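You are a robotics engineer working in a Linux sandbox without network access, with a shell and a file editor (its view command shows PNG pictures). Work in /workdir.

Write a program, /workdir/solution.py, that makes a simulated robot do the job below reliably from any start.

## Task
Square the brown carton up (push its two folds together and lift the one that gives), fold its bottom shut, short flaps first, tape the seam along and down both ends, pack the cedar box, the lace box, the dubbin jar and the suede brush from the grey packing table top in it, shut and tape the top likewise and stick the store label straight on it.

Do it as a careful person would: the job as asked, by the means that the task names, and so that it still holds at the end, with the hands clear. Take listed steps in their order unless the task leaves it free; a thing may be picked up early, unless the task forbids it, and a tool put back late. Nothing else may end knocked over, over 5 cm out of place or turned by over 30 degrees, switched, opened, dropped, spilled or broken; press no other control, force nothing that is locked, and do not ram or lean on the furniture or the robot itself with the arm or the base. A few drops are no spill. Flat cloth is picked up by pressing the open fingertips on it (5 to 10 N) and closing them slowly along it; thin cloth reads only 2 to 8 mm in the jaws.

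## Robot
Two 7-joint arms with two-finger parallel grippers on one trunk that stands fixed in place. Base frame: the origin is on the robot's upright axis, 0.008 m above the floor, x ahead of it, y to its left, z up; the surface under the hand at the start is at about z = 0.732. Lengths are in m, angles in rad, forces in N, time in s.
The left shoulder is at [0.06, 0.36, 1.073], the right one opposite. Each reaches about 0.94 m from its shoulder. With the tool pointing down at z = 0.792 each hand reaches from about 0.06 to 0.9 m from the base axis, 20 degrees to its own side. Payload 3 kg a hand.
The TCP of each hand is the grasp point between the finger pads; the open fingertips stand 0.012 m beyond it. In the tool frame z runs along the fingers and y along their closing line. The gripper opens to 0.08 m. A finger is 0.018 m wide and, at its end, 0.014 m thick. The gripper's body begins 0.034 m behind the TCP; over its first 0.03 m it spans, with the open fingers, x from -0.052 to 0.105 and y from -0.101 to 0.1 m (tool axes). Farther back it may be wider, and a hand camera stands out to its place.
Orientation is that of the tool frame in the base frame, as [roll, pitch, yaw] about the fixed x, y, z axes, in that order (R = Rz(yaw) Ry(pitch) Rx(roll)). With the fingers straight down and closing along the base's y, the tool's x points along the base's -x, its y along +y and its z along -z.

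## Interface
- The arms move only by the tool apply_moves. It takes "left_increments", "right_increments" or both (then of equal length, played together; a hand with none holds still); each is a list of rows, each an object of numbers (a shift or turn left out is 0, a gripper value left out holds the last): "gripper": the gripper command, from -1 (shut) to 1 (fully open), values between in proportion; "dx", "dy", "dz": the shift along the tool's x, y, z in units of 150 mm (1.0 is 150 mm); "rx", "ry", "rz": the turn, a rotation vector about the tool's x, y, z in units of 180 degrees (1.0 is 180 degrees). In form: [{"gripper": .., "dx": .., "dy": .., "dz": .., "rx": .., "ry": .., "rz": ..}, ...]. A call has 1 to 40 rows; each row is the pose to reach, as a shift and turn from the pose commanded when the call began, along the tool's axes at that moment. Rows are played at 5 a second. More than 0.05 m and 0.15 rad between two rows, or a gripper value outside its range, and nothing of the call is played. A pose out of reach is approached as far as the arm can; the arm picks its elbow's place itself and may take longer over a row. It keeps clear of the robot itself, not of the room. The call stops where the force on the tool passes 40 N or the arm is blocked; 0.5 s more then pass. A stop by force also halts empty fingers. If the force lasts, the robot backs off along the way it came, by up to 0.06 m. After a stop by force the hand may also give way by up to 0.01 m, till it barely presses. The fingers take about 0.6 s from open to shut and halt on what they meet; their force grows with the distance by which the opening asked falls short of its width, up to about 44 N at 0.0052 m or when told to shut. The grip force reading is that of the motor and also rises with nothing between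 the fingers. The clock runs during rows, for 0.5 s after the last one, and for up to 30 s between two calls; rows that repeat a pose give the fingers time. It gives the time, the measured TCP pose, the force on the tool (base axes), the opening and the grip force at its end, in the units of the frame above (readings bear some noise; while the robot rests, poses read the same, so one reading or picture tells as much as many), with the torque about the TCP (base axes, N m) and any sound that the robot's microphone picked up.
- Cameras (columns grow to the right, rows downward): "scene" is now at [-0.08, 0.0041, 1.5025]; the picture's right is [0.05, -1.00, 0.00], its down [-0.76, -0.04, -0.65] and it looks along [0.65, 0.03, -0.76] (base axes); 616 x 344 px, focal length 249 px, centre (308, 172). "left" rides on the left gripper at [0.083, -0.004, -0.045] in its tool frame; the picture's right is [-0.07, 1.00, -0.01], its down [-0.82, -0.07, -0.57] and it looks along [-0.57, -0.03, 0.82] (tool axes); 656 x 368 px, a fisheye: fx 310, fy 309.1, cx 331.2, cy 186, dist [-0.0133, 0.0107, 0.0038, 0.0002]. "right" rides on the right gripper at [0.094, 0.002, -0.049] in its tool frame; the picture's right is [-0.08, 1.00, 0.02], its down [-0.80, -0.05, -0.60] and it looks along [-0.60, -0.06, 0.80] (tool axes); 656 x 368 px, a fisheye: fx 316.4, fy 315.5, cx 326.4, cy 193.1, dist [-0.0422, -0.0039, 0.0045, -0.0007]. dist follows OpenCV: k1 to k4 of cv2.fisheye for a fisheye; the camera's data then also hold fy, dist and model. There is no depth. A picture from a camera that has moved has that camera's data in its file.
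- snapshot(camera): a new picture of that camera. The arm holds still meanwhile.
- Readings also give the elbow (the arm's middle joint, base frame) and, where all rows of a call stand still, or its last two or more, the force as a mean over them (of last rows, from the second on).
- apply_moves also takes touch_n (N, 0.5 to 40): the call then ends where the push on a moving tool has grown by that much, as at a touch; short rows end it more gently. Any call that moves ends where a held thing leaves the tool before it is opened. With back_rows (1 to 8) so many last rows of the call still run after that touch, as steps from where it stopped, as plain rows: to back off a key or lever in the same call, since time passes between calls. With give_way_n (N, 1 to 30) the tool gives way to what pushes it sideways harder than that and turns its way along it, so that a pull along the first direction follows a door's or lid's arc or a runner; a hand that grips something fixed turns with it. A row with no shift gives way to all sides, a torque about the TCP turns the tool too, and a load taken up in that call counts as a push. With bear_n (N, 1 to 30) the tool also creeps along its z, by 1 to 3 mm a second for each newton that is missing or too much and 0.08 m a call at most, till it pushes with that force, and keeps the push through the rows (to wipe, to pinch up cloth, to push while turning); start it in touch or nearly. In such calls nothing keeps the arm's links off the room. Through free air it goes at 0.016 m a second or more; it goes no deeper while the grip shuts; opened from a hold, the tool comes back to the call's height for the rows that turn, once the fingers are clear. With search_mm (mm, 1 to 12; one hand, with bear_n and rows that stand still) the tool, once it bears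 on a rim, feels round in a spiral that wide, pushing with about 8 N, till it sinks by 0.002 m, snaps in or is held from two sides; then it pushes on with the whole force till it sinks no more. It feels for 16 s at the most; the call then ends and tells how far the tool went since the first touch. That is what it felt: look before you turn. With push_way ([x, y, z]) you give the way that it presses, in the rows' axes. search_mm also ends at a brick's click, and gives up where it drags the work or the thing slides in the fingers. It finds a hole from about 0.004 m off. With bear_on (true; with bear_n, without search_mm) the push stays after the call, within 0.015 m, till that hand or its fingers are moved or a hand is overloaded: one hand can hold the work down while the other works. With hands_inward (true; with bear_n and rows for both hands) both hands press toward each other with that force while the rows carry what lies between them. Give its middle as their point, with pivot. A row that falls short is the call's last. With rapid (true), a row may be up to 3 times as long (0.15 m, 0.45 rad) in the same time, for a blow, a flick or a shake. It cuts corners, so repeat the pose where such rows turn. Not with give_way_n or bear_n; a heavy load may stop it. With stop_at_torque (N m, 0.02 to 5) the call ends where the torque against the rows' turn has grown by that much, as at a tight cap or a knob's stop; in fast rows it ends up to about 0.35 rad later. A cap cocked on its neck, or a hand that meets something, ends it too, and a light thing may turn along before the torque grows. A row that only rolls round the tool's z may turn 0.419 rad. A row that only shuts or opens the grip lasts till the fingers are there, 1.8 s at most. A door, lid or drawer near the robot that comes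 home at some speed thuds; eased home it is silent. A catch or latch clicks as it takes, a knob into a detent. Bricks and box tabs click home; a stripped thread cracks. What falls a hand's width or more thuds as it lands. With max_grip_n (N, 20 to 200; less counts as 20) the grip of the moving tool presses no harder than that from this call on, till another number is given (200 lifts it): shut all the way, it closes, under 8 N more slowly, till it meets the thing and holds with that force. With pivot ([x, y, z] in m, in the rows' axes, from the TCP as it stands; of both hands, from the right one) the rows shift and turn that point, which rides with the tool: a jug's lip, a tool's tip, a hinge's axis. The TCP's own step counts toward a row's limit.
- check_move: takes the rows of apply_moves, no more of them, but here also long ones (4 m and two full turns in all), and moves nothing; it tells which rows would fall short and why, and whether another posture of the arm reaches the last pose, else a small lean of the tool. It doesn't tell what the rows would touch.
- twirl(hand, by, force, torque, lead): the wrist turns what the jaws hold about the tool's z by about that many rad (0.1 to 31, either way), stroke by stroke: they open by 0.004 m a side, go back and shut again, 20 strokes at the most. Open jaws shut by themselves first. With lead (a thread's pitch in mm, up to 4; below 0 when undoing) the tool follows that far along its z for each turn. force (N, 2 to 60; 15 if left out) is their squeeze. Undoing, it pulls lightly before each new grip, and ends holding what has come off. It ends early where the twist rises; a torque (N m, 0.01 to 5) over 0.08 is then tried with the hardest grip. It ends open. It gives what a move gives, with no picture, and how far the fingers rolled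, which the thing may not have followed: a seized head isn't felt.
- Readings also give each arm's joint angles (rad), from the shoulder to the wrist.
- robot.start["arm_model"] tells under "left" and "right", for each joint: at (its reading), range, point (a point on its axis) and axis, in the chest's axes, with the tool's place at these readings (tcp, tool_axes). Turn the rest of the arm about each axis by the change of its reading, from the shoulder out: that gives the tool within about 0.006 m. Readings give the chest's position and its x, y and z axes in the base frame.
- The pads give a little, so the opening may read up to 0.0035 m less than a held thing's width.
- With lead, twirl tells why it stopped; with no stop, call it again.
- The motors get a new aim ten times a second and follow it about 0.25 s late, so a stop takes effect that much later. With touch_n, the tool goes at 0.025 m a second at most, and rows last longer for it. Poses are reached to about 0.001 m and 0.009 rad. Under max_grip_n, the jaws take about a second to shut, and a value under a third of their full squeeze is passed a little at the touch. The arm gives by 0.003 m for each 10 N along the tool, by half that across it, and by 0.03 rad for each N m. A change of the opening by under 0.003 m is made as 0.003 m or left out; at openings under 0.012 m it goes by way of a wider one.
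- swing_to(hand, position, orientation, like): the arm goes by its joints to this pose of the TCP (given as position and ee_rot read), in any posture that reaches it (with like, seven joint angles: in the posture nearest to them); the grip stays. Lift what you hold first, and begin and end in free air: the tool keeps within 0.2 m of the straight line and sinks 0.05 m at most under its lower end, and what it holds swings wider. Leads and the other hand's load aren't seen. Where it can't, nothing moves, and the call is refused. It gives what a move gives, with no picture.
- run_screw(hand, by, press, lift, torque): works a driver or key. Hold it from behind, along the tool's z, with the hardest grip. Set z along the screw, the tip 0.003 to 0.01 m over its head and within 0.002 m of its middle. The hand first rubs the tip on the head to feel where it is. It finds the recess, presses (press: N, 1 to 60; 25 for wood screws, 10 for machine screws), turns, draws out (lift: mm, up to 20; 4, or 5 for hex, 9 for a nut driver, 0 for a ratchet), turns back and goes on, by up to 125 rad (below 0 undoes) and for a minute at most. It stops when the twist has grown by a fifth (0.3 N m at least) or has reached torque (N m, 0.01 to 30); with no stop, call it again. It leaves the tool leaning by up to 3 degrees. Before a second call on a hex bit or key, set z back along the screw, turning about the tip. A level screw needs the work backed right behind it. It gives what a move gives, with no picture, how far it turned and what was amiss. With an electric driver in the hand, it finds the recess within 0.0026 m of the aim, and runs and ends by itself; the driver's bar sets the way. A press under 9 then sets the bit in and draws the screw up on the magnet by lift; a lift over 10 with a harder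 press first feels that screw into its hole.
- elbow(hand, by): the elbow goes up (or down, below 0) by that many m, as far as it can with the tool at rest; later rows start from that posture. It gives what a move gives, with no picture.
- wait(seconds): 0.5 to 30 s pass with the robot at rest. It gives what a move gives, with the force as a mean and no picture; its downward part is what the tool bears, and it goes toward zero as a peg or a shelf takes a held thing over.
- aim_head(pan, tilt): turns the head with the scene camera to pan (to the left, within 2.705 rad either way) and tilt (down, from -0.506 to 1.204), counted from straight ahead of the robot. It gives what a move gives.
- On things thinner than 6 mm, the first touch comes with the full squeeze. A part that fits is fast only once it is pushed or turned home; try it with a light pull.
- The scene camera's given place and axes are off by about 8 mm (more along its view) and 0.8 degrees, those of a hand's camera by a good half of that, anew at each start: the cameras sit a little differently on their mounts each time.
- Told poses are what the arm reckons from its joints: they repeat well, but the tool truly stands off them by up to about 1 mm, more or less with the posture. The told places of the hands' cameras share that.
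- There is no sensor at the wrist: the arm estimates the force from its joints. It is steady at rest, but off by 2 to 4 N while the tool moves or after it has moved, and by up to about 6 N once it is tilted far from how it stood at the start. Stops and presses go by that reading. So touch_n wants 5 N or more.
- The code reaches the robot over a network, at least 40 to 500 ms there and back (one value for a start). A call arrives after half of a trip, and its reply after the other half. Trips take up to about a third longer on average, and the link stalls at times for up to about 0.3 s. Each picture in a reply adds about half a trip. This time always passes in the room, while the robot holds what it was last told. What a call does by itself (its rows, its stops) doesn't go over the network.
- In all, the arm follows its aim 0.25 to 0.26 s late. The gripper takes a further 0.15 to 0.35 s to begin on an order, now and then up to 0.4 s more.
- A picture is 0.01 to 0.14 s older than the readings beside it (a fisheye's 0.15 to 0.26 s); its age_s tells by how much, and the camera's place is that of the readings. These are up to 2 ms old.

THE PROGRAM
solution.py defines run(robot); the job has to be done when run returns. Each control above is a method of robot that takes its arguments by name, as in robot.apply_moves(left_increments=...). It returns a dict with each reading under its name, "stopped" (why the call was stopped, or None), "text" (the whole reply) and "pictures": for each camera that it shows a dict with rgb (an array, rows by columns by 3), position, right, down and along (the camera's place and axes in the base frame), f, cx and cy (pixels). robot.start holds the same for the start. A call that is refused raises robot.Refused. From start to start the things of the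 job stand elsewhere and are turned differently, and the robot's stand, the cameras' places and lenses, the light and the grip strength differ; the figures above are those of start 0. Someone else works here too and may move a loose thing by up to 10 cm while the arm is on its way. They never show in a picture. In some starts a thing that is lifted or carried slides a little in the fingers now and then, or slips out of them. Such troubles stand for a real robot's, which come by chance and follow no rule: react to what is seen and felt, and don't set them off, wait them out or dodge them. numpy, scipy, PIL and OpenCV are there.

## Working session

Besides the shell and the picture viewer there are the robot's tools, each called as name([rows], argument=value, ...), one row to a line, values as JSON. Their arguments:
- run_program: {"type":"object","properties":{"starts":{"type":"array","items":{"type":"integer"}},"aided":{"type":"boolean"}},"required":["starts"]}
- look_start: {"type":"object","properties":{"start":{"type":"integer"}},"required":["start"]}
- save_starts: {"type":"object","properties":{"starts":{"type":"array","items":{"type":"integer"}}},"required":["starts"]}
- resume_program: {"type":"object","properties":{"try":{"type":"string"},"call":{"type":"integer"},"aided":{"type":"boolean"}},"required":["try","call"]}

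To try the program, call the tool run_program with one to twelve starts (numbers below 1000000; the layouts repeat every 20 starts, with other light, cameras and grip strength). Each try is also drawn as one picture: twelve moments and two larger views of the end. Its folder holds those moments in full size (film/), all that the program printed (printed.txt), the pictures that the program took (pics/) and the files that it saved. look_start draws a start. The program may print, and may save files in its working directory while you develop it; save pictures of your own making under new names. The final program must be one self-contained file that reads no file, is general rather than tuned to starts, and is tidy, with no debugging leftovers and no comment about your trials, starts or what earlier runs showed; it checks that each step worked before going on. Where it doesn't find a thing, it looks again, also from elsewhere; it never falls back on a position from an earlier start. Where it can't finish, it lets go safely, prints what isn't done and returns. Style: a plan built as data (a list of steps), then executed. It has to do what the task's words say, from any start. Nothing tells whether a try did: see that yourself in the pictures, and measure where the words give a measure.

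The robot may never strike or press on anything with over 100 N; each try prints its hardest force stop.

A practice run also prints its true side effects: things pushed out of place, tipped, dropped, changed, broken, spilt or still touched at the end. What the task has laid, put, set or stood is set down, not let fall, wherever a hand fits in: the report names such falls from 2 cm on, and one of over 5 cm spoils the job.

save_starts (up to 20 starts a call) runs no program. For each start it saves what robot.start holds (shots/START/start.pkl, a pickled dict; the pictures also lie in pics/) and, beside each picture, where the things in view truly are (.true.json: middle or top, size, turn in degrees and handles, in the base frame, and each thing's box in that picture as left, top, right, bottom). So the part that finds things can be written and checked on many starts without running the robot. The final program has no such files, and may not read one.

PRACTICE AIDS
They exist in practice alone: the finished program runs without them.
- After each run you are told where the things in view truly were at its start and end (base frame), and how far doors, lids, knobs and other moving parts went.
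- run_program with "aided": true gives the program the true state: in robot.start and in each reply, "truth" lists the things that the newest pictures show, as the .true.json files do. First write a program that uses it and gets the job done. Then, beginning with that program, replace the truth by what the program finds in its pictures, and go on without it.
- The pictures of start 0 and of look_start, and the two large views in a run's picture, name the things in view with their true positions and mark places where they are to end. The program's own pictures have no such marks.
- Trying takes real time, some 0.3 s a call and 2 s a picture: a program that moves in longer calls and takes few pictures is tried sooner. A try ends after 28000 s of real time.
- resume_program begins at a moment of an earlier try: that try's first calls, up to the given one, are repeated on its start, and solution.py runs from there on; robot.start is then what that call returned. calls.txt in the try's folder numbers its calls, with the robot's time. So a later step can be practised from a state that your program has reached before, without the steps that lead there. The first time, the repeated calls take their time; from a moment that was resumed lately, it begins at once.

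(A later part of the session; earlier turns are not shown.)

run_program(starts=[128,129,130,131,132,133,134,135,136,137,138,139], aided=true)

```text
start 128: the program ran to its end; ended at 863 s after 451 calls; force stops 0; side effects: none; picture: runs/096_start128/film.png
truly, at the start (base frame, m): brown carton middle [0.602, 0.133, 0.74], turned -74.0 degrees; cedar box middle [0.63, 0.483, 0.756], turned -44.0 degrees; brown carton inside top [0.559, 0.12, 0.817], turned -74.0 degrees; lace box middle [0.551, 0.3, 0.751], turned -3.0 degrees; dubbin jar middle [0.431, 0.359, 0.76], turned -13.0 degrees; suede brush middle [0.504, 0.526, 0.754], turned -8.0 degrees; store label middle [0.522, -0.356, 0.813], turned -101.0 degrees; brown carton back wall middle [0.644, -0.011, 0.749], turned to 178.0 degrees (shut 90.0, open 0.0); brown carton back bottom flap middle [0.558, -0.036, 0.749], turned to 0.0 degrees (shut 90.0, open 0.0); brown carton back top flap middle [0.729, 0.013, 0.749], turned to 0.0 degrees (shut 90.0, open 0.0); red tape gun middle [0.572, -0.191, 0.767], turned -13.0 degrees; brown carton front bottom flap middle [0.517, 0.108, 0.74], turned to 0.0 degrees (shut 90.0, open 0.0); brown carton left wall middle [0.592, 0.166, 0.746], turned to 2.0 degrees (shut 90.0, open 0.0); brown carton left bottom flap middle [0.511, 0.143, 0.746], turned to 0.0 degrees (shut 90.0, open 0.0); brown carton front top flap middle [0.687, 0.157, 0.74], turned to 0.0 degrees (shut 90.0, open 0.0); brown carton left top flap middle [0.674, 0.19, 0.746], turned to 0.0 degrees (shut 90.0, open 0.0)
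truly, at the end (base frame, m): brown carton middle [0.561, 0.032, 0.791], turned -175.0 degrees; store label middle [0.552, 0.069, 0.843], turned -83.0 degrees; label feeder middle [0.56, -0.363, 0.776], turned -101.0 degrees
truly, parts that move: brown carton back wall turns from 90 (shut) to 0 (open) degrees: 178 at the start, 52.3 to 178 on the way, 92.6 at the end; brown carton back bottom flap turns from 90 (shut) to 0 (open) degrees: 0 at the start, -2.1 to 90.3 on the way, 90.1 at the end; brown carton back top flap turns from 90 (shut) to 0 (open) degrees: 0 at the start, -49.7 to 90.3 on the way, 90.2 at the end; brown carton front bottom flap turns from 90 (shut) to 0 (open) degrees: 0 at the start, -2.5 to 90.3 on the way, 90 at the end; brown carton left wall turns from 90 (shut) to 0 (open) degrees: 2 at the start, 2 to 127.7 on the way, 87.4 at the end; brown carton left bottom flap turns from 90 (shut) to 0 (open) degrees: 0 at the start, 0 to 97.6 on the way, 89.7 at the end; brown carton front top flap turns from 90 (shut) to 0 (open) degrees: 0 at the start, -49.1 to 90.3 on the way, 90.3 at the end; brown carton left top flap turns from 90 (shut) to 0 (open) degrees: 0 at the start, 0 to 97.5 on the way, 90 at the end
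The carton is packed, taped and labelled.

start 129: the program ran to its end; ended at 1248 s after 595 calls; force stops 0; side effects: kit label is still touched; picture: runs/096_start129/film.png
truly, at the start (base frame, m): brown carton middle [0.39, 0.039, 0.735], turned -78.0 degrees; cedar box middle [0.634, 0.083, 0.751], turned 39.0 degrees; brown carton inside top [0.346, 0.03, 0.812], turned -78.0 degrees; lace box middle [0.626, 0.29, 0.746], turned 1.0 degrees; dubbin jar middle [0.602, -0.054, 0.755], turned -179.0 degrees; suede brush middle [0.462, 0.365, 0.749], turned -175.0 degrees; store label middle [0.467, -0.526, 0.808], turned -121.0 degrees; brown carton left top flap middle [0.466, 0.09, 0.741], turned to 0.0 degrees (shut 90.0, open 0.0); brown carton back top flap middle [0.507, -0.09, 0.744], turned to 0.0 degrees (shut 90.0, open 0.0); brown carton left wall middle [0.383, 0.073, 0.741], turned to 2.0 degrees (shut 90.0, open 0.0); brown carton back wall middle [0.42, -0.108, 0.744], turned to 178.0 degrees (shut 90.0, open 0.0); brown carton front top flap middle [0.477, 0.057, 0.735], turned to 0.0 degrees (shut 90.0, open 0.0); brown carton back bottom flap middle [0.333, -0.126, 0.744], turned to 0.0 degrees (shut 90.0, open 0.0); brown carton left bottom flap middle [0.299, 0.056, 0.741], turned to 0.0 degrees (shut 90.0, open 0.0); red tape gun middle [0.517, -0.351, 0.762], turned -29.0 degrees; brown carton front bottom flap middle [0.303, 0.021, 0.735], turned to 0.0 degrees (shut 90.0, open 0.0)
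truly, at the end (base frame, m): brown carton middle [0.56, -0.018, 0.786], turned -177.0 degrees; store label middle [0.557, -0.015, 1.083], turned -87.0 degrees; brown carton front top flap middle [0.558, 0.021, 0.836], turned to 90.3 degrees (shut 90.0, open 0.0); brown carton right top flap middle [0.479, 0.056, 0.832], turned to 90.0 degrees (shut 90.0, open 0.0); brown carton back top flap middle [0.547, 0.097, 0.836], turned to 90.3 degrees (shut 90.0, open 0.0); brown carton left top flap middle [0.626, 0.061, 0.832], turned to 90.0 degrees (shut 90.0, open 0.0); brown carton right wall middle [0.441, 0.053, 0.786], turned to 87.5 degrees (shut 90.0, open 0.0); brown carton left wall middle [0.664, 0.065, 0.786], turned to 87.5 degrees (shut 90.0, open 0.0); brown carton back wall middle [0.545, 0.135, 0.786], turned to 92.5 degrees (shut 90.0, open 0.0); leaflet middle [0.886, -0.068, 0.866], turned -95.0 degrees
truly, parts that move: brown carton left top flap turns from 90 (shut) to 0 (open) degrees: 0 at the start, 0 to 97.3 on the way, 90 at the end; brown carton back top flap turns from 90 (shut) to 0 (open) degrees: 0 at the start, -48.8 to 90.3 on the way, 90.3 at the end; brown carton left wall turns from 90 (shut) to 0 (open) degrees: 2 at the start, 2 to 127 on the way, 87.5 at the end; brown carton back wall turns from 90 (shut) to 0 (open) degrees: 178 at the start, 53 to 178 on the way, 92.5 at the end; brown carton front top flap turns from 90 (shut) to 0 (open) degrees: 0 at the start, -49.3 to 90.3 on the way, 90.3 at the end; brown carton back bottom flap turns from 90 (shut) to 0 (open) degrees: 0 at the start, -1.8 to 90.3 on the way, 90 at the end; brown carton left bottom flap turns from 90 (shut) to 0 (open) degrees: 0 at the start, 0 to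 96.7 on the way, 89.7 at the end; brown carton front bottom flap turns from 90 (shut) to 0 (open) degrees: 0 at the start, -2.3 to 90.3 on the way, 90 at the end
Trying to pack the lace box: the left hand is empty
Trying to lay the label on: the label is not seen in the fingers
Trying to lay the label on: the label is not seen in the fingers
Trying to lay the label on: the label is not seen in the fingers
Trying to lay the label on: the label is not seen in the fingers
Trying to lay the label on: the label is not seen in the fingers
Trying to lay the label on: the label is not seen in the fingers
Not done: lay the label on; press the label down; take the hands away

start 130: the program ran to its end; ended at 834 s after 468 calls; force stops 0; side effects: none; picture: runs/096_start130/film.png
truly, at the start (base frame, m): brown carton middle [0.682, -0.004, 0.743], turned -80.0 degrees; cedar box middle [0.776, 0.306, 0.759], turned 116.0 degrees; brown carton inside top [0.638, -0.012, 0.819], turned -80.0 degrees; lace box middle [0.758, 0.187, 0.754], turned 65.0 degrees; dubbin jar middle [0.613, 0.173, 0.763], turned 160.0 degrees; suede brush middle [0.601, 0.36, 0.757], turned -104.0 degrees; store label middle [0.572, -0.542, 0.816], turned -97.0 degrees; brown carton back bottom flap middle [0.621, -0.168, 0.752], turned to 0.0 degrees (shut 90.0, open 0.0); brown carton back wall middle [0.709, -0.152, 0.752], turned to 178.0 degrees (shut 90.0, open 0.0); red tape gun middle [0.681, -0.377, 0.77], turned -14.0 degrees; brown carton back top flap middle [0.796, -0.136, 0.752], turned to 0.0 degrees (shut 90.0, open 0.0); brown carton front bottom flap middle [0.594, -0.02, 0.743], turned to 0.0 degrees (shut 90.0, open 0.0); brown carton left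 bottom flap middle [0.592, 0.015, 0.749], turned to 0.0 degrees (shut 90.0, open 0.0); brown carton left wall middle [0.675, 0.03, 0.749], turned to 2.0 degrees (shut 90.0, open 0.0); brown carton front top flap middle [0.769, 0.011, 0.743], turned to 0.0 degrees (shut 90.0, open 0.0); brown carton left top flap middle [0.759, 0.045, 0.749], turned to 0.0 degrees (shut 90.0, open 0.0)
truly, at the end (base frame, m): brown carton middle [0.575, 0.008, 0.793], turned -174.0 degrees; store label middle [0.563, 0.046, 0.846], turned -82.0 degrees; label feeder middle [0.609, -0.547, 0.778], turned -98.0 degrees
truly, parts that move: brown carton back bottom flap turns from 90 (shut) to 0 (open) degrees: 0 at the start, -2 to 90.3 on the way, 90.1 at the end; brown carton back wall turns from 90 (shut) to 0 (open) degrees: 178 at the start, 52.4 to 178 on the way, 92.5 at the end; brown carton back top flap turns from 90 (shut) to 0 (open) degrees: 0 at the start, -49 to 90.3 on the way, 90.3 at the end; brown carton front bottom flap turns from 90 (shut) to 0 (open) degrees: 0 at the start, -2.3 to 90.3 on the way, 90 at the end; brown carton left bottom flap turns from 90 (shut) to 0 (open) degrees: 0 at the start, 0 to 96.7 on the way, 89.7 at the end; brown carton left wall turns from 90 (shut) to 0 (open) degrees: 2 at the start, 2 to 127.6 on the way, 87.5 at the end; brown carton front top flap turns from 90 (shut) to 0 (open) degrees: 0 at the start, -49.6 to 90.3 on the way, 90.3 at the end; brown carton left top flap turns from 90 (shut) to 0 (open) degrees: 0 at the start, -0.1 to 97.7 on the way, 90 at the end
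The carton is packed, taped and labelled.

start 131: the program ran to its end; ended at 1016 s after 458 calls; force stops 0; side effects: none; picture: runs/096_start131/film.png
truly, at the start (base frame, m): brown carton middle [0.451, 0.145, 0.746], turned -98.0 degrees; cedar box middle [0.512, 0.431, 0.762], turned -165.0 degrees; brown carton inside top [0.406, 0.151, 0.823], turned -98.0 degrees; lace box middle [0.611, 0.337, 0.757], turned 40.0 degrees; dubbin jar middle [0.469, 0.33, 0.767], turned -58.0 degrees; suede brush middle [0.721, 0.472, 0.76], turned -84.0 degrees; store label middle [0.523, -0.374, 0.819], turned -116.0 degrees; brown carton left bottom flap middle [0.371, 0.191, 0.753], turned to 0.0 degrees (shut 90.0, open 0.0); brown carton left wall middle [0.455, 0.18, 0.753], turned to 2.0 degrees (shut 90.0, open 0.0); leaflet middle [0.886, 0.03, 0.877], turned -82.0 degrees; brown carton back top flap middle [0.518, -0.016, 0.755], turned to 0.0 degrees (shut 90.0, open 0.0); brown carton front bottom flap middle [0.363, 0.157, 0.746], turned to 0.0 degrees (shut 90.0, open 0.0); brown carton front top flap middle [0.538, 0.132, 0.746], turned to 0.0 degrees (shut 90.0, open 0.0); brown carton left top flap middle [0.54, 0.168, 0.753], turned to 0.0 degrees (shut 90.0, open 0.0); red tape gun middle [0.551, -0.207, 0.773], turned -17.0 degrees; brown carton back wall middle [0.43, -0.004, 0.755], turned to 178.0 degrees (shut 90.0, open 0.0)
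truly, at the end (base frame, m): brown carton middle [0.56, 0.008, 0.797], turned -175.0 degrees; store label middle [0.549, 0.047, 0.849], turned -84.0 degrees; label feeder middle [0.557, -0.39, 0.782], turned -115.0 degrees
truly, parts that move: brown carton left bottom flap turns from 90 (shut) to 0 (open) degrees: 0 at the start, 0 to 96.7 on the way, 89.8 at the end; brown carton left wall turns from 90 (shut) to 0 (open) degrees: 2 at the start, 2 to 127.2 on the way, 87.5 at the end; brown carton back top flap turns from 90 (shut) to 0 (open) degrees: 0 at the start, -49.2 to 90.3 on the way, 90.3 at the end; brown carton front bottom flap turns from 90 (shut) to 0 (open) degrees: 0 at the start, -2.3 to 90.3 on the way, 90 at the end; brown carton front top flap turns from 90 (shut) to 0 (open) degrees: 0 at the start, -49 to 90.3 on the way, 90.3 at the end; brown carton left top flap turns from 90 (shut) to 0 (open) degrees: 0 at the start, 0 to 97.7 on the way, 90 at the end; brown carton back wall turns from 90 (shut) to 0 (open) degrees: 178 at the start, 52.8 to 178 on the way, 92.5 at the end; brown carton right wall turns from 90 (shut) to 0 (open) degrees: 2 at the start, 2 to 127.2 on the way, 87.5 at the end
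The carton is packed, taped and labelled.

start 132: the program ran to its end; ended at 1076 s after 468 calls; force stops 0; side effects: none; picture: runs/096_start132/film.png
truly, at the start (base frame, m): cedar box middle [0.681, 0.476, 0.76], turned 164.0 degrees; brown carton inside top [0.675, 0.139, 0.82], turned -95.0 degrees; lace box middle [0.671, 0.33, 0.755], turned -168.0 degrees; dubbin jar middle [0.519, 0.325, 0.764], turned 5.0 degrees; suede brush middle [0.545, 0.449, 0.758], turned -54.0 degrees; store label middle [0.863, -0.385, 0.817], turned -73.0 degrees; brown carton right bottom flap middle [0.62, -0.043, 0.746], turned to -0.0 degrees (shut 90.0, open 0.0); brown carton back bottom flap middle [0.619, -0.007, 0.753], turned to 0.0 degrees (shut 90.0, open 0.0); brown carton back wall middle [0.707, -0.014, 0.753], turned to 178.0 degrees (shut 90.0, open 0.0); brown carton front bottom flap middle [0.631, 0.142, 0.744], turned to 0.0 degrees (shut 90.0, open 0.0); brown carton back top flap middle [0.796, -0.021, 0.753], turned to 0.0 degrees (shut 90.0, open 0.0); red tape gun middle [0.781, -0.235, 0.771], turned 31.0 degrees; brown carton left bottom flap middle [0.638, 0.177, 0.75], turned to 0.0 degrees (shut 90.0, open 0.0); brown carton left wall middle [0.722, 0.17, 0.75], turned to 2.0 degrees (shut 90.0, open 0.0); brown carton front top flap middle [0.808, 0.128, 0.744], turned to 0.0 degrees (shut 90.0, open 0.0)
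truly, at the end (base frame, m): brown carton middle [0.62, -0.004, 0.794], turned -176.0 degrees; store label middle [0.61, 0.034, 0.847], turned -86.0 degrees
truly, parts that move: brown carton right bottom flap turns from 90 (shut) to 0 (open) degrees: -0 at the start, -0 to 96 on the way, 89.7 at the end; brown carton back bottom flap turns from 90 (shut) to 0 (open) degrees: 0 at the start, -2.1 to 90.3 on the way, 90.1 at the end; brown carton back wall turns from 90 (shut) to 0 (open) degrees: 178 at the start, 52.7 to 178 on the way, 92.5 at the end; brown carton front bottom flap turns from 90 (shut) to 0 (open) degrees: 0 at the start, -2.4 to 90.3 on the way, 90 at the end; brown carton back top flap turns from 90 (shut) to 0 (open) degrees: 0 at the start, -49.1 to 90.3 on the way, 90.2 at the end; brown carton left bottom flap turns from 90 (shut) to 0 (open) degrees: 0 at the start, 0 to 97.7 on the way, 89.7 at the end; brown carton left wall turns from 90 (shut) to 0 (open) degrees: 2 at the start, 2 to 127.3 on the way, 87.5 at the end; brown carton front top flap turns from 90 (shut) to 0 (open) degrees: 0 at the start, -48.5 to 90.3 on the way, 90.3 at the end
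The carton is packed, taped and labelled.

start 133: the program ran to its end; ended at 878 s after 474 calls; force stops 0; side effects: none; picture: runs/096_start133/film.png
truly, at the start (base frame, m): brown carton middle [0.45, 0.117, 0.746], turned -69.0 degrees; cedar box middle [0.621, 0.551, 0.763], turned -12.0 degrees; brown carton inside top [0.408, 0.101, 0.823], turned -69.0 degrees; lace box middle [0.605, 0.301, 0.758], turned 87.0 degrees; dubbin jar middle [0.514, 0.465, 0.767], turned 62.0 degrees; suede brush middle [0.454, 0.321, 0.761], turned 11.0 degrees; store label middle [0.644, -0.357, 0.82], turned -73.0 degrees; brown carton back top flap middle [0.586, 0.008, 0.756], turned to 0.0 degrees (shut 90.0, open 0.0); brown carton back wall middle [0.503, -0.023, 0.756], turned to 178.0 degrees (shut 90.0, open 0.0); brown carton front top flap middle [0.533, 0.148, 0.746], turned to 0.0 degrees (shut 90.0, open 0.0); brown carton left top flap middle [0.517, 0.18, 0.753], turned to 0.0 degrees (shut 90.0, open 0.0); brown carton back bottom flap middle [0.42, -0.055, 0.756], turned to 0.0 degrees (shut 90.0, open 0.0); red tape gun middle [0.512, -0.213, 0.774], turned 14.0 degrees; leaflet middle [0.886, 0.137, 0.877], turned -74.0 degrees; brown carton left wall middle [0.437, 0.15, 0.753], turned to 2.0 degrees (shut 90.0, open 0.0); brown carton front bottom flap middle [0.367, 0.086, 0.746], turned to 0.0 degrees (shut 90.0, open 0.0)
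truly, at the end (base frame, m): brown carton middle [0.547, 0.032, 0.797], turned -177.0 degrees; store label middle [0.538, 0.07, 0.85], turned -86.0 degrees
truly, parts that move: brown carton back top flap turns from 90 (shut) to 0 (open) degrees: 0 at the start, -49.7 to 90.3 on the way, 90.3 at the end; brown carton back wall turns from 90 (shut) to 0 (open) degrees: 178 at the start, 53.6 to 178 on the way, 92.5 at the end; brown carton front top flap turns from 90 (shut) to 0 (open) degrees: 0 at the start, -48.9 to 90.3 on the way, 90.3 at the end; brown carton left top flap turns from 90 (shut) to 0 (open) degrees: 0 at the start, 0 to 97.7 on the way, 90 at the end; brown carton back bottom flap turns from 90 (shut) to 0 (open) degrees: 0 at the start, -1.8 to 90.3 on the way, 90.1 at the end; brown carton left wall turns from 90 (shut) to 0 (open) degrees: 2 at the start, 2 to 126.4 on the way, 87.5 at the end; brown carton front bottom flap turns from 90 (shut) to 0 (open) degrees: 0 at the start, -2.3 to 90.3 on the way, 90 at the end; brown carton right bottom flap turns from 90 (shut) to 0 (open) degrees: -0 at the start, -0 to 97 on the way, 89.8 at the end
The carton is packed, taped and labelled.

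start 134: the program ran to its end; ended at 951 s after 492 calls; force stops 0; side effects: none; picture: runs/096_start134/film.png
truly, at the start (base frame, m): brown carton middle [0.674, 0.003, 0.739], turned -76.0 degrees; cedar box middle [0.731, 0.35, 0.755], turned 171.0 degrees; brown carton inside top [0.631, -0.008, 0.815], turned -76.0 degrees; lace box middle [0.766, 0.243, 0.75], turned 123.0 degrees; dubbin jar middle [0.424, 0.098, 0.759], turned -125.0 degrees; suede brush middle [0.583, 0.23, 0.753], turned -171.0 degrees; store label middle [0.383, -0.528, 0.812], turned -118.0 degrees; brown carton back bottom flap middle [0.624, -0.164, 0.748], turned to 0.0 degrees (shut 90.0, open 0.0); brown carton back wall middle [0.71, -0.142, 0.748], turned to 178.0 degrees (shut 90.0, open 0.0); red tape gun middle [0.549, -0.37, 0.766], turned -45.0 degrees; brown carton back top flap middle [0.797, -0.121, 0.748], turned to 0.0 degrees (shut 90.0, open 0.0); brown carton front bottom flap middle [0.588, -0.018, 0.739], turned to 0.0 degrees (shut 90.0, open 0.0); brown carton left bottom flap middle [0.583, 0.017, 0.745], turned to 0.0 degrees (shut 90.0, open 0.0); brown carton left wall middle [0.666, 0.037, 0.745], turned to 2.0 degrees (shut 90.0, open 0.0); store box lid middle [0.955, 0.291, 0.863], turned -91.0 degrees; brown carton left top flap middle [0.748, 0.058, 0.745], turned to 0.0 degrees (shut 90.0, open 0.0)
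truly, at the end (base frame, m): brown carton middle [0.557, 0.003, 0.789], turned -178.0 degrees; store label middle [0.548, 0.043, 0.842], turned -89.0 degrees; label feeder middle [0.417, -0.546, 0.774], turned -118.0 degrees; red tape gun middle [0.552, -0.373, 0.766], turned -44.0 degrees
truly, parts that move: brown carton back bottom flap turns from 90 (shut) to 0 (open) degrees: 0 at the start, -1.9 to 90.3 on the way, 90.1 at the end; brown carton back wall turns from 90 (shut) to 0 (open) degrees: 178 at the start, 52.7 to 178 on the way, 92.5 at the end; brown carton back top flap turns from 90 (shut) to 0 (open) degrees: 0 at the start, -49.6 to 90.3 on the way, 90.2 at the end; brown carton front bottom flap turns from 90 (shut) to 0 (open) degrees: 0 at the start, -2.5 to 90.3 on the way, 90.1 at the end; brown carton left bottom flap turns from 90 (shut) to 0 (open) degrees: 0 at the start, 0 to 98.4 on the way, 89.7 at the end; brown carton left wall turns from 90 (shut) to 0 (open) degrees: 2 at the start, 2 to 127.3 on the way, 87.5 at the end; brown carton left top flap turns from 90 (shut) to 0 (open) degrees: 0 at the start, 0 to 96.9 on the way, 90 at the end; brown carton right bottom flap turns from 90 (shut) to 0 (open) degrees: -0 at the start, -0 to 95.7 on the way, 89.8 at the end
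The carton is packed, taped and labelled.

start 135: the program ran to its end; ended at 1017 s after 482 calls; force stops 0; side effects: none; picture: runs/096_start135/film.png
truly, at the start (base frame, m): brown carton middle [0.592, 0.039, 0.742], turned -52.0 degrees; cedar box middle [0.571, 0.498, 0.759], turned -10.0 degrees; brown carton inside top [0.557, 0.012, 0.819], turned -52.0 degrees; lace box middle [0.783, 0.421, 0.754], turned 18.0 degrees; dubbin jar middle [0.655, 0.27, 0.763], turned 43.0 degrees; suede brush middle [0.56, 0.288, 0.757], turned -93.0 degrees; store label middle [0.51, -0.435, 0.816], turned -95.0 degrees; brown carton back bottom flap middle [0.614, -0.134, 0.751], turned to 0.0 degrees (shut 90.0, open 0.0); red tape gun middle [0.526, -0.265, 0.77], turned 5.0 degrees; brown carton back wall middle [0.684, -0.079, 0.751], turned to 178.0 degrees (shut 90.0, open 0.0); brown carton front bottom flap middle [0.522, -0.015, 0.742], turned to 0.0 degrees (shut 90.0, open 0.0); brown carton back top flap middle [0.754, -0.025, 0.751], turned to 0.0 degrees (shut 90.0, open 0.0); brown carton left top flap middle [0.638, 0.119, 0.749], turned to 0.0 degrees (shut 90.0, open 0.0); brown carton left bottom flap middle [0.504, 0.015, 0.749], turned to 0.0 degrees (shut 90.0, open 0.0); brown carton left wall middle [0.571, 0.067, 0.749], turned to 2.0 degrees (shut 90.0, open 0.0); brown carton front top flap middle [0.662, 0.094, 0.742], turned to 0.0 degrees (shut 90.0, open 0.0)
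truly, at the end (base frame, m): brown carton middle [0.558, 0.001, 0.793], turned -176.0 degrees; store label middle [0.547, 0.04, 0.845], turned -85.0 degrees; label feeder middle [0.547, -0.439, 0.778], turned -95.0 degrees
truly, parts that move: brown carton back bottom flap turns from 90 (shut) to 0 (open) degrees: 0 at the start, -1.9 to 90.3 on the way, 90.1 at the end; brown carton back wall turns from 90 (shut) to 0 (open) degrees: 178 at the start, 52.7 to 178 on the way, 92.5 at the end; brown carton front bottom flap turns from 90 (shut) to 0 (open) degrees: 0 at the start, -2.3 to 90.3 on the way, 90 at the end; brown carton back top flap turns from 90 (shut) to 0 (open) degrees: 0 at the start, -49.1 to 90.3 on the way, 90.3 at the end; brown carton left top flap turns from 90 (shut) to 0 (open) degrees: 0 at the start, 0 to 97.3 on the way, 90 at the end; brown carton left bottom flap turns from 90 (shut) to 0 (open) degrees: 0 at the start, 0 to 97.9 on the way, 89.7 at the end; brown carton left wall turns from 90 (shut) to 0 (open) degrees: 2 at the start, 2 to 127.3 on the way, 87.5 at the end; brown carton front top flap turns from 90 (shut) to 0 (open) degrees: 0 at the start, -49.5 to 90.3 on the way, 90.3 at the end
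The carton is packed, taped and labelled.

start 136: the program ran to its end; ended at 897 s after 480 calls; force stops 0; side effects: none; picture: runs/096_start136/film.png
truly, at the start (base frame, m): brown carton middle [0.573, 0.107, 0.75], turned -81.0 degrees; cedar box middle [0.597, 0.357, 0.766], turned -94.0 degrees; brown carton inside top [0.529, 0.099, 0.827], turned -81.0 degrees; lace box middle [0.707, 0.282, 0.761], turned -54.0 degrees; dubbin jar middle [0.385, 0.532, 0.77], turned -122.0 degrees; suede brush middle [0.428, 0.329, 0.764], turned 116.0 degrees; store label middle [0.609, -0.449, 0.823], turned -43.0 degrees; brown carton back top flap middle [0.685, -0.027, 0.759], turned to 0.0 degrees (shut 90.0, open 0.0); brown carton back wall middle [0.598, -0.041, 0.759], turned to 178.0 degrees (shut 90.0, open 0.0); red tape gun middle [0.638, -0.219, 0.777], turned -6.0 degrees; brown carton back bottom flap middle [0.51, -0.056, 0.759], turned to 0.0 degrees (shut 90.0, open 0.0); brown carton left bottom flap middle [0.484, 0.128, 0.756], turned to 0.0 degrees (shut 90.0, open 0.0); brown carton left wall middle [0.568, 0.141, 0.756], turned to 2.0 degrees (shut 90.0, open 0.0); brown carton front top flap middle [0.661, 0.121, 0.75], turned to 0.0 degrees (shut 90.0, open 0.0); brown carton front bottom flap middle [0.486, 0.092, 0.75], turned to 0.0 degrees (shut 90.0, open 0.0); brown carton left top flap middle [0.652, 0.155, 0.756], turned to 0.0 degrees (shut 90.0, open 0.0)
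truly, at the end (base frame, m): brown carton middle [0.554, 0.005, 0.801], turned -174.0 degrees; store label middle [0.543, 0.042, 0.853], turned -83.0 degrees; label feeder middle [0.635, -0.421, 0.786], turned -43.0 degrees
truly, parts that move: brown carton back top flap turns from 90 (shut) to 0 (open) degrees: 0 at the start, -49.3 to 90.3 on the way, 90.3 at the end; brown carton back wall turns from 90 (shut) to 0 (open) degrees: 178 at the start, 52.8 to 178 on the way, 92.5 at the end; brown carton back bottom flap turns from 90 (shut) to 0 (open) degrees: 0 at the start, -1.9 to 90.3 on the way, 90.1 at the end; brown carton left bottom flap turns from 90 (shut) to 0 (open) degrees: 0 at the start, 0 to 97.3 on the way, 89.8 at the end; brown carton left wall turns from 90 (shut) to 0 (open) degrees: 2 at the start, 2 to 127.2 on the way, 87.5 at the end; brown carton front top flap turns from 90 (shut) to 0 (open) degrees: 0 at the start, -49.5 to 90.3 on the way, 90.3 at the end; brown carton front bottom flap turns from 90 (shut) to 0 (open) degrees: 0 at the start, -2.5 to 90.3 on the way, 90 at the end; brown carton left top flap turns from 90 (shut) to 0 (open) degrees: 0 at the start, 0 to 98 on the way, 90 at the end
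Trying to pack the lace box: the left hand is empty
The carton is packed, taped and labelled.

start 137: the program ran to its end; ended at 1071 s after 589 calls; force stops 0; side effects: none; picture: runs/096_start137/film.png
truly, at the start (base frame, m): brown carton middle [0.483, 0.14, 0.742], turned -59.0 degrees; cedar box middle [0.546, 0.498, 0.758], turned 119.0 degrees; brown carton inside top [0.445, 0.117, 0.818], turned -59.0 degrees; lace box middle [0.603, 0.29, 0.753], turned -81.0 degrees; dubbin jar middle [0.379, 0.342, 0.762], turned -137.0 degrees; suede brush middle [0.295, 0.463, 0.756], turned -48.0 degrees; store label middle [0.609, -0.397, 0.815], turned -50.0 degrees; brown carton back bottom flap middle [0.483, -0.035, 0.751], turned to 0.0 degrees (shut 90.0, open 0.0); brown carton back wall middle [0.559, 0.011, 0.751], turned to 178.0 degrees (shut 90.0, open 0.0); red tape gun middle [0.541, -0.203, 0.769], turned 4.0 degrees; brown carton front bottom flap middle [0.406, 0.094, 0.742], turned to 0.0 degrees (shut 90.0, open 0.0); brown carton back top flap middle [0.636, 0.056, 0.751], turned to 0.0 degrees (shut 90.0, open 0.0); brown carton left bottom flap middle [0.392, 0.127, 0.748], turned to 0.0 degrees (shut 90.0, open 0.0); store box lid middle [0.791, 0.576, 0.866], turned -73.0 degrees; brown carton left wall middle [0.465, 0.17, 0.748], turned to 2.0 degrees (shut 90.0, open 0.0); brown carton front top flap middle [0.559, 0.185, 0.742], turned to 0.0 degrees (shut 90.0, open 0.0)
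truly, at the end (base frame, m): brown carton middle [0.494, 0.032, 0.792], turned 179.0 degrees; store label middle [0.486, 0.072, 0.845], turned -92.0 degrees
truly, parts that move: brown carton back bottom flap turns from 90 (shut) to 0 (open) degrees: 0 at the start, -1.8 to 90.3 on the way, 90.1 at the end; brown carton back wall turns from 90 (shut) to 0 (open) degrees: 178 at the start, 52.5 to 178 on the way, 92.5 at the end; brown carton front bottom flap turns from 90 (shut) to 0 (open) degrees: 0 at the start, -2.4 to 90.3 on the way, 90 at the end; brown carton back top flap turns from 90 (shut) to 0 (open) degrees: 0 at the start, -49.4 to 90.3 on the way, 90.3 at the end; brown carton left bottom flap turns from 90 (shut) to 0 (open) degrees: 0 at the start, 0 to 96.6 on the way, 89.7 at the end; brown carton left wall turns from 90 (shut) to 0 (open) degrees: 2 at the start, 2 to 127.5 on the way, 87.5 at the end; brown carton front top flap turns from 90 (shut) to 0 (open) degrees: 0 at the start, -49.5 to 90.3 on the way, 90.3 at the end; brown carton right bottom flap turns from 90 (shut) to 0 (open) degrees: -0 at the start, -0 to 98.3 on the way, 89.8 at the end
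Trying to tape the top: the tape does not run down both ends
The carton is packed, taped and labelled.

start 138: the program ran to its end; ended at 1483 s after 718 calls; force stops 2, the hardest at 53 N; side effects: none; picture: runs/096_start138/film.png
truly, at the start (base frame, m): brown carton middle [0.603, 0.359, 0.734], turned -67.0 degrees; cedar box middle [0.501, 0.753, 0.75], turned 26.0 degrees; brown carton inside top [0.562, 0.342, 0.81], turned -67.0 degrees; lace box middle [0.61, 0.561, 0.745], turned -102.0 degrees; dubbin jar middle [0.423, 0.525, 0.754], turned -81.0 degrees; suede brush middle [0.36, 0.639, 0.748], turned 148.0 degrees; store label middle [0.725, -0.202, 0.807], turned -43.0 degrees; brown carton back bottom flap middle [0.579, 0.186, 0.743], turned to 0.0 degrees (shut 90.0, open 0.0); red tape gun middle [0.625, 0.023, 0.761], turned -8.0 degrees; brown carton back wall middle [0.661, 0.221, 0.743], turned to 178.0 degrees (shut 90.0, open 0.0); brown carton front bottom flap middle [0.521, 0.325, 0.734], turned to 0.0 degrees (shut 90.0, open 0.0); brown carton left bottom flap middle [0.511, 0.359, 0.74], turned to 0.0 degrees (shut 90.0, open 0.0); brown carton back top flap middle [0.743, 0.255, 0.743], turned to 0.0 degrees (shut 90.0, open 0.0); brown carton left wall middle [0.59, 0.391, 0.74], turned to 2.0 degrees (shut 90.0, open 0.0); label feeder middle [0.751, -0.175, 0.769], turned -43.0 degrees
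truly, at the end (base frame, m): brown carton middle [0.506, 0.136, 0.784], turned -171.0 degrees; store label middle [0.446, 0.166, 0.837], turned -80.0 degrees; brown carton back top flap middle [0.481, 0.248, 0.835], turned to 90.3 degrees (shut 90.0, open 0.0); brown carton right top flap middle [0.417, 0.2, 0.831], turned to 90.0 degrees (shut 90.0, open 0.0); brown carton back wall middle [0.474, 0.286, 0.784], turned to 92.5 degrees (shut 90.0, open 0.0); brown carton front top flap middle [0.5, 0.173, 0.835], turned to 90.3 degrees (shut 90.0, open 0.0)
truly, parts that move: brown carton back bottom flap turns from 90 (shut) to 0 (open) degrees: 0 at the start, -2.1 to 90.3 on the way, 90 at the end; brown carton back wall turns from 90 (shut) to 0 (open) degrees: 178 at the start, 52.8 to 178 on the way, 92.5 at the end; brown carton front bottom flap turns from 90 (shut) to 0 (open) degrees: 0 at the start, -2.4 to 90.3 on the way, 90 at the end; brown carton left bottom flap turns from 90 (shut) to 0 (open) degrees: 0 at the start, 0 to 101.1 on the way, 89.7 at the end; brown carton back top flap turns from 90 (shut) to 0 (open) degrees: 0 at the start, -50.2 to 90.3 on the way, 90.3 at the end; brown carton left wall turns from 90 (shut) to 0 (open) degrees: 2 at the start, 2 to 127.2 on the way, 87.5 at the end; brown carton right bottom flap turns from 90 (shut) to 0 (open) degrees: -0 at the start, -0 to 95.6 on the way, 89.7 at the end; brown carton left top flap turns from 90 (shut) to 0 (open) degrees: 0 at the start, -0.2 to 97.7 on the way, 90 at the end
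Trying to fold the long bottom flaps: stopped in row 2 (right hand): the force on the tool passed its limit at 53 N (the readings are from after the stop); the commanded pose is now the measured one
Trying to tape the bottom: out of reach
Trying to tape the bottom: out of reach
Trying to pack the lace box: the hand has no room at the lace box
Trying to pack the lace box: the lace box does not stay where it is seen
Trying to lay the label on: stopped in row 3 (left hand): the force on the tool passed its limit at 40 N (the readings are from after the stop); the commanded pose is now the measured one
The carton is packed, taped and labelled.

start 139: the program ran to its end; ended at 546 s after 362 calls; force stops 1, the hardest at 65 N; side effects: kit carton left is still touched; picture: runs/096_start139/film.png
truly, at the start (base frame, m): brown carton middle [0.515, -0.057, 0.733], turned -128.0 degrees; cedar box middle [0.574, 0.293, 0.749], turned -7.0 degrees; brown carton inside top [0.48, -0.029, 0.81], turned -128.0 degrees; lace box middle [0.488, 0.208, 0.744], turned 69.0 degrees; dubbin jar middle [0.722, 0.308, 0.753], turned -48.0 degrees; suede brush middle [0.718, 0.129, 0.747], turned 91.0 degrees; store label middle [0.46, -0.544, 0.806], turned -97.0 degrees; brown carton back top flap middle [0.492, -0.229, 0.742], turned to 0.0 degrees (shut 90.0, open 0.0); brown carton back wall middle [0.422, -0.174, 0.742], turned to 178.0 degrees (shut 90.0, open 0.0); brown carton front top flap middle [0.585, -0.112, 0.733], turned to 0.0 degrees (shut 90.0, open 0.0); red tape gun middle [0.474, -0.357, 0.76], turned -14.0 degrees; brown carton left top flap middle [0.603, -0.082, 0.739], turned to 0.0 degrees (shut 90.0, open 0.0); brown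 carton back bottom flap middle [0.352, -0.119, 0.742], turned to 0.0 degrees (shut 90.0, open 0.0); brown carton left wall middle [0.537, -0.029, 0.739], turned to 2.0 degrees (shut 90.0, open 0.0); brown carton front bottom flap middle [0.445, -0.002, 0.733], turned to 0.0 degrees (shut 90.0, open 0.0); brown carton left bottom flap middle [0.47, 0.023, 0.739], turned to 0.0 degrees (shut 90.0, open 0.0)
truly, at the end (base frame, m): brown carton middle [0.23, -0.025, 0.834], turned 3.0 degrees; cedar box middle [0.622, 0.328, 0.749], turned 47.0 degrees; brown carton inside top [0.206, 0.057, 0.857], turned 3.0 degrees; lace box middle [0.445, 0.368, 0.744], turned 77.0 degrees; dubbin jar middle [0.722, 0.308, 0.753], turned -48.0 degrees; suede brush middle [0.752, 0.192, 0.747], turned 136.0 degrees; store label middle [0.46, -0.544, 0.806], turned -97.0 degrees; label feeder middle [0.497, -0.548, 0.769], turned -97.0 degrees; red tape gun middle [0.471, -0.357, 0.76], turned -14.0 degrees
truly, parts that move: brown carton back top flap turns from 90 (shut) to 0 (open) degrees: 0 at the start, -0.2 to 3.4 on the way, 1 at the end; brown carton back wall turns from 90 (shut) to 0 (open) degrees: 178 at the start, 52.8 to 178 on the way, 92.6 at the end; brown carton front top flap turns from 90 (shut) to 0 (open) degrees: 0 at the start, -0.4 to 7.3 on the way, 0 at the end; brown carton left top flap turns from 90 (shut) to 0 (open) degrees: 0 at the start, 0 to 0 on the way, 0 at the end; brown carton back bottom flap turns from 90 (shut) to 0 (open) degrees: 0 at the start, -1.8 to 90.3 on the way, 89.4 at the end; brown carton left wall turns from 90 (shut) to 0 (open) degrees: 2 at the start, 2 to 127.2 on the way, 87.4 at the end; brown carton front bottom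 flap turns from 90 (shut) to 0 (open) degrees: 0 at the start, -2.4 to 90.3 on the way, 89.6 at the end; brown carton left bottom flap turns from 90 (shut) to 0 (open) degrees: 0 at the start, 0 to 97 on the way, 89.7 at the end
Trying to tape the bottom: stopped in row 2 (right hand): the force on the tool passed its limit at 65 N (the readings are from after the stop); the commanded pose is now the measured one
Trying to tape the bottom: the carton does not look as it should
Trying to tape the bottom: the carton does not look as it should
Trying to tape the bottom: the carton does not look as it should
Trying to tape the bottom: the carton does not look as it should
Trying to tape the bottom: the carton does not look as it should
Not done: tape the bottom; turn the carton over; bend the long top flaps out; pack the suede brush; pack the cedar box; pack the lace box; pack the dubbin jar; fold the short top flaps; fold the long top flaps; tape the top; lay the label on; press the label down; take the hands away
```

```bash
cd /workdir && grep -m1 -B22 -A10 '^FAIL' runs/096_start139/log.txt | cut -c1-170; sed -n 117,148p src/30_poses.py
```

```text
  #204 t344 L1765 l* [0.451 0.068 0.947] F[-2  0  0] w35.3 r [0.563 0.072 1.08 ] F[-2 -1 -3] w22.0  heard: snap
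  #205 t346 L1766 l* [0.438 0.268 0.998] F[-2 -2  2] w35.3 r [0.562 0.072 1.081] F[-2 -2 -4] w22.0 
  #206 t351 L1768 l [0.438 0.268 0.998] F[-1  1  1] w35.3 r* [0.366 0.059 1.085] F[-1 -1 -3] w22.0 
ROLL 70 aim [-123.5    2.5] give [-0.3  1.4]
  #207 t353 L1770 l [0.439 0.268 0.998] F[0 0 2] w35.3 r* [0.241 0.052 1.005] F[-2 -1 -3] w22.0 J4:0.12 
ROLL 18 aim [-134.    12.5] give [ 0.5 -0.4]
  #208 t358 L1771 l* [0.566 0.069 0.947] F[-1  1  3] w60.5 r [0.24  0.052 1.005] F[ 0 -2 -3] w22.0 J4:0.11 
  #209 t360 L1772 l* [0.566 0.07  0.922] F[ 0 -1  3] w60.5 r [0.24  0.052 1.005] F[ 0 -2 -3] w22.0 J4:0.11 
  #210 t361 L1773 l* [0.566 0.07  0.897] F[-2 -1  3] w60.5 r [0.24  0.052 1.005] F[ 0 -2 -3] w22.0 J4:0.11 
  #211 t362 L1774 l [0.565 0.07  0.883] F[-1  0  3] w60.5 r* [0.235 0.055 0.991] F[-6  2 15] w22.0 J4:0.12 
ROLL 18 aim [-138.   -6.] give [-1.6  3. ]
  #212 t364 L1775 l [0.565 0.07  0.883] F[-1  0  3] w60.5 r* [0.237 0.056 0.991] F[-8  1 21] w22.0 J4:0.13 
ROLL 18 aim [-136.   -6.] give [-2.5  1.9]
  #213 t365 L1775 l [0.565 0.07  0.883] F[-1  0  2] w60.5 r* [0.248 0.058 0.992] F[-12   3  27] w22.0 J4:0.15 
ROLL 18 aim [-125.   -6.] give [-4.4 -0.2]
  #214 t366 L1775 l [0.565 0.07  0.883] F[-1  0  2] w60.5 r* [0.25  0.058 0.993] F[-13   4  27] w22.0 
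ROLL 18 aim [-122.7   -6. ] give [-5.1 -0.2]
  #215 t367 L1775 l [0.565 0.07  0.883] F[-1  0  2] w60.5 r* [0.252 0.058 0.993] F[-14   3  28] w22.0 
ROLL 18 aim [-121.   -6.] give [-5.5  0.1]
  #216 t368 L1775 l [0.565 0.07  0.883] F[-1 -1  2] w60.5 r* [0.254 0.059 0.994] F[-14   4  29] w22.0 
ROLL 18 aim [-119.8   -6. ] give [-4.6  0.8]
  #217 t369 L1776 l [0.567 0.07  0.883] F[-1 -1  2] w60.5 r* [0.257 0.06  0.993] F[ 1 -1  1] w22.0 stopped in row 2 (right hand): the force on the tool passed its limit a
FAIL Blocked('stopped in row 2 (right hand): the force on the tool passed its limit at 65 N (the readings are from after the stop); the commanded pose is now the measured
GUN in hand [-0.043  0.017  0.008] tilt 89
  #221 t371 L0 l* [0.565 0.076 0.923] F[-3  0  0] w60.5 r [0.255 0.061 0.993] F[-2 -1 -2] w22.0 
  #222 t372 L0 l* [0.565 0.076 1.072] F[-1  1  0] w60.5 r [0.255 0.061 0.993] F[-3  0 -2] w22.0 
  #223 t376 L0 l* [0.38 0.47 1.15] F[-2 -1  2] w80.0 r [0.255 0.061 0.993] F[-2  0 -2] w22.0 
  #224 t376 L0 l [0.38 0.47 1.15] F[-3  0  2] w80.0 r [0.255 0.061 0.993] F[-2  1 -1] w22.0 
  #225 t378 L0 l [0.38 0.47 1.15] F[-2  0  2] w80.0 r* [0.251 0.058 1.172] F[ 0 -2 -6] w22.0 
  #226 t382 L1638 l [0.38 0.47 1.15] F[-2  0  0] w80.0 r* [ 0.499 -0.381  1.053] F[ 0 -2 -4] w22.0 
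  #227 t388 L1639 l [0.38 0.47 1.15] F[-2  0  0] w80.0 r* [ 0.5   -0.38   0.932] F[-1 -3 -3] w22.0 stopped in row 26 (right hand): the force on the tool changed by as muc
  #228 t397 L1647 l [0.38 0.47 1.15] F[-2  0  1] w80.0 r* [ 0.427 -0.364  0.78 ] F[-2  1 -1] w22.0 
  #229 t398 L1647 l [0.38 0.47 1.15] F[-2  1  1] w80.0 r* [ 0.424 -0.363  0.771] F[-2  0 -3] w22.0 
def holding_gun(origin, axes, seat=GUN_SEAT):
    return Pose(origin + axes @ [seat[0], GUN_HANDLE_Y, seat[1]], axes @ pointing(-Z, -X))


def gun_in_hand(hand, seat, points):
    """Where points of the gun are, with the hand at that pose."""
    grip = holding_gun(0, np.eye(3), seat)
    return hand.world((points - grip.p) @ grip.R)


def rearing_gun(place, share, seat=GUN_SEAT):
    """The gun part of the way from lying at a place to hanging nose down.

    Its nose stays just over the table meanwhile: held out level, its weight would twist it in the fingers.
    """
    axes = rot(Z, place.yaw * (1 - share)) @ rot(Y, 75 * share) @ rot(X, 90 * share ** 1.5)
    pose = holding_gun(0, axes, seat)
    lowest = (corners_of(KINDS['tape gun'].solids) @ axes[2]).min()
    into_reach = np.clip(0.55 - place.origin[0], -0.15, 0.06) * share
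    return Pose(place(seat[0] + into_reach, GUN_HANDLE_Y, pose.p[2] - lowest + 0.003 * (share > 0)), pose.R)


def at_handle_end(place, side, lean, e=-0.171, up=0.027):
    """The right hand on the end of the fallen gun's handle, with its camera toward the nose (side 1) or away from it."""
    return Pose(place(e, 0, up), leaning(place.e, lean, side * place.e), 0.05)


def taping(face, e, up, pitch, seat=GUN_SEAT):
    """The gun over the seam, nose down by that pitch, with the roller's axle at (e, up)."""
    axes = rot(face.s, pitch) @ np.column_stack([face.e, Z, -face.s])
    return holding_gun(face(e, 0, up) - axes @ GUN_ROLLER, axes, seat)
```

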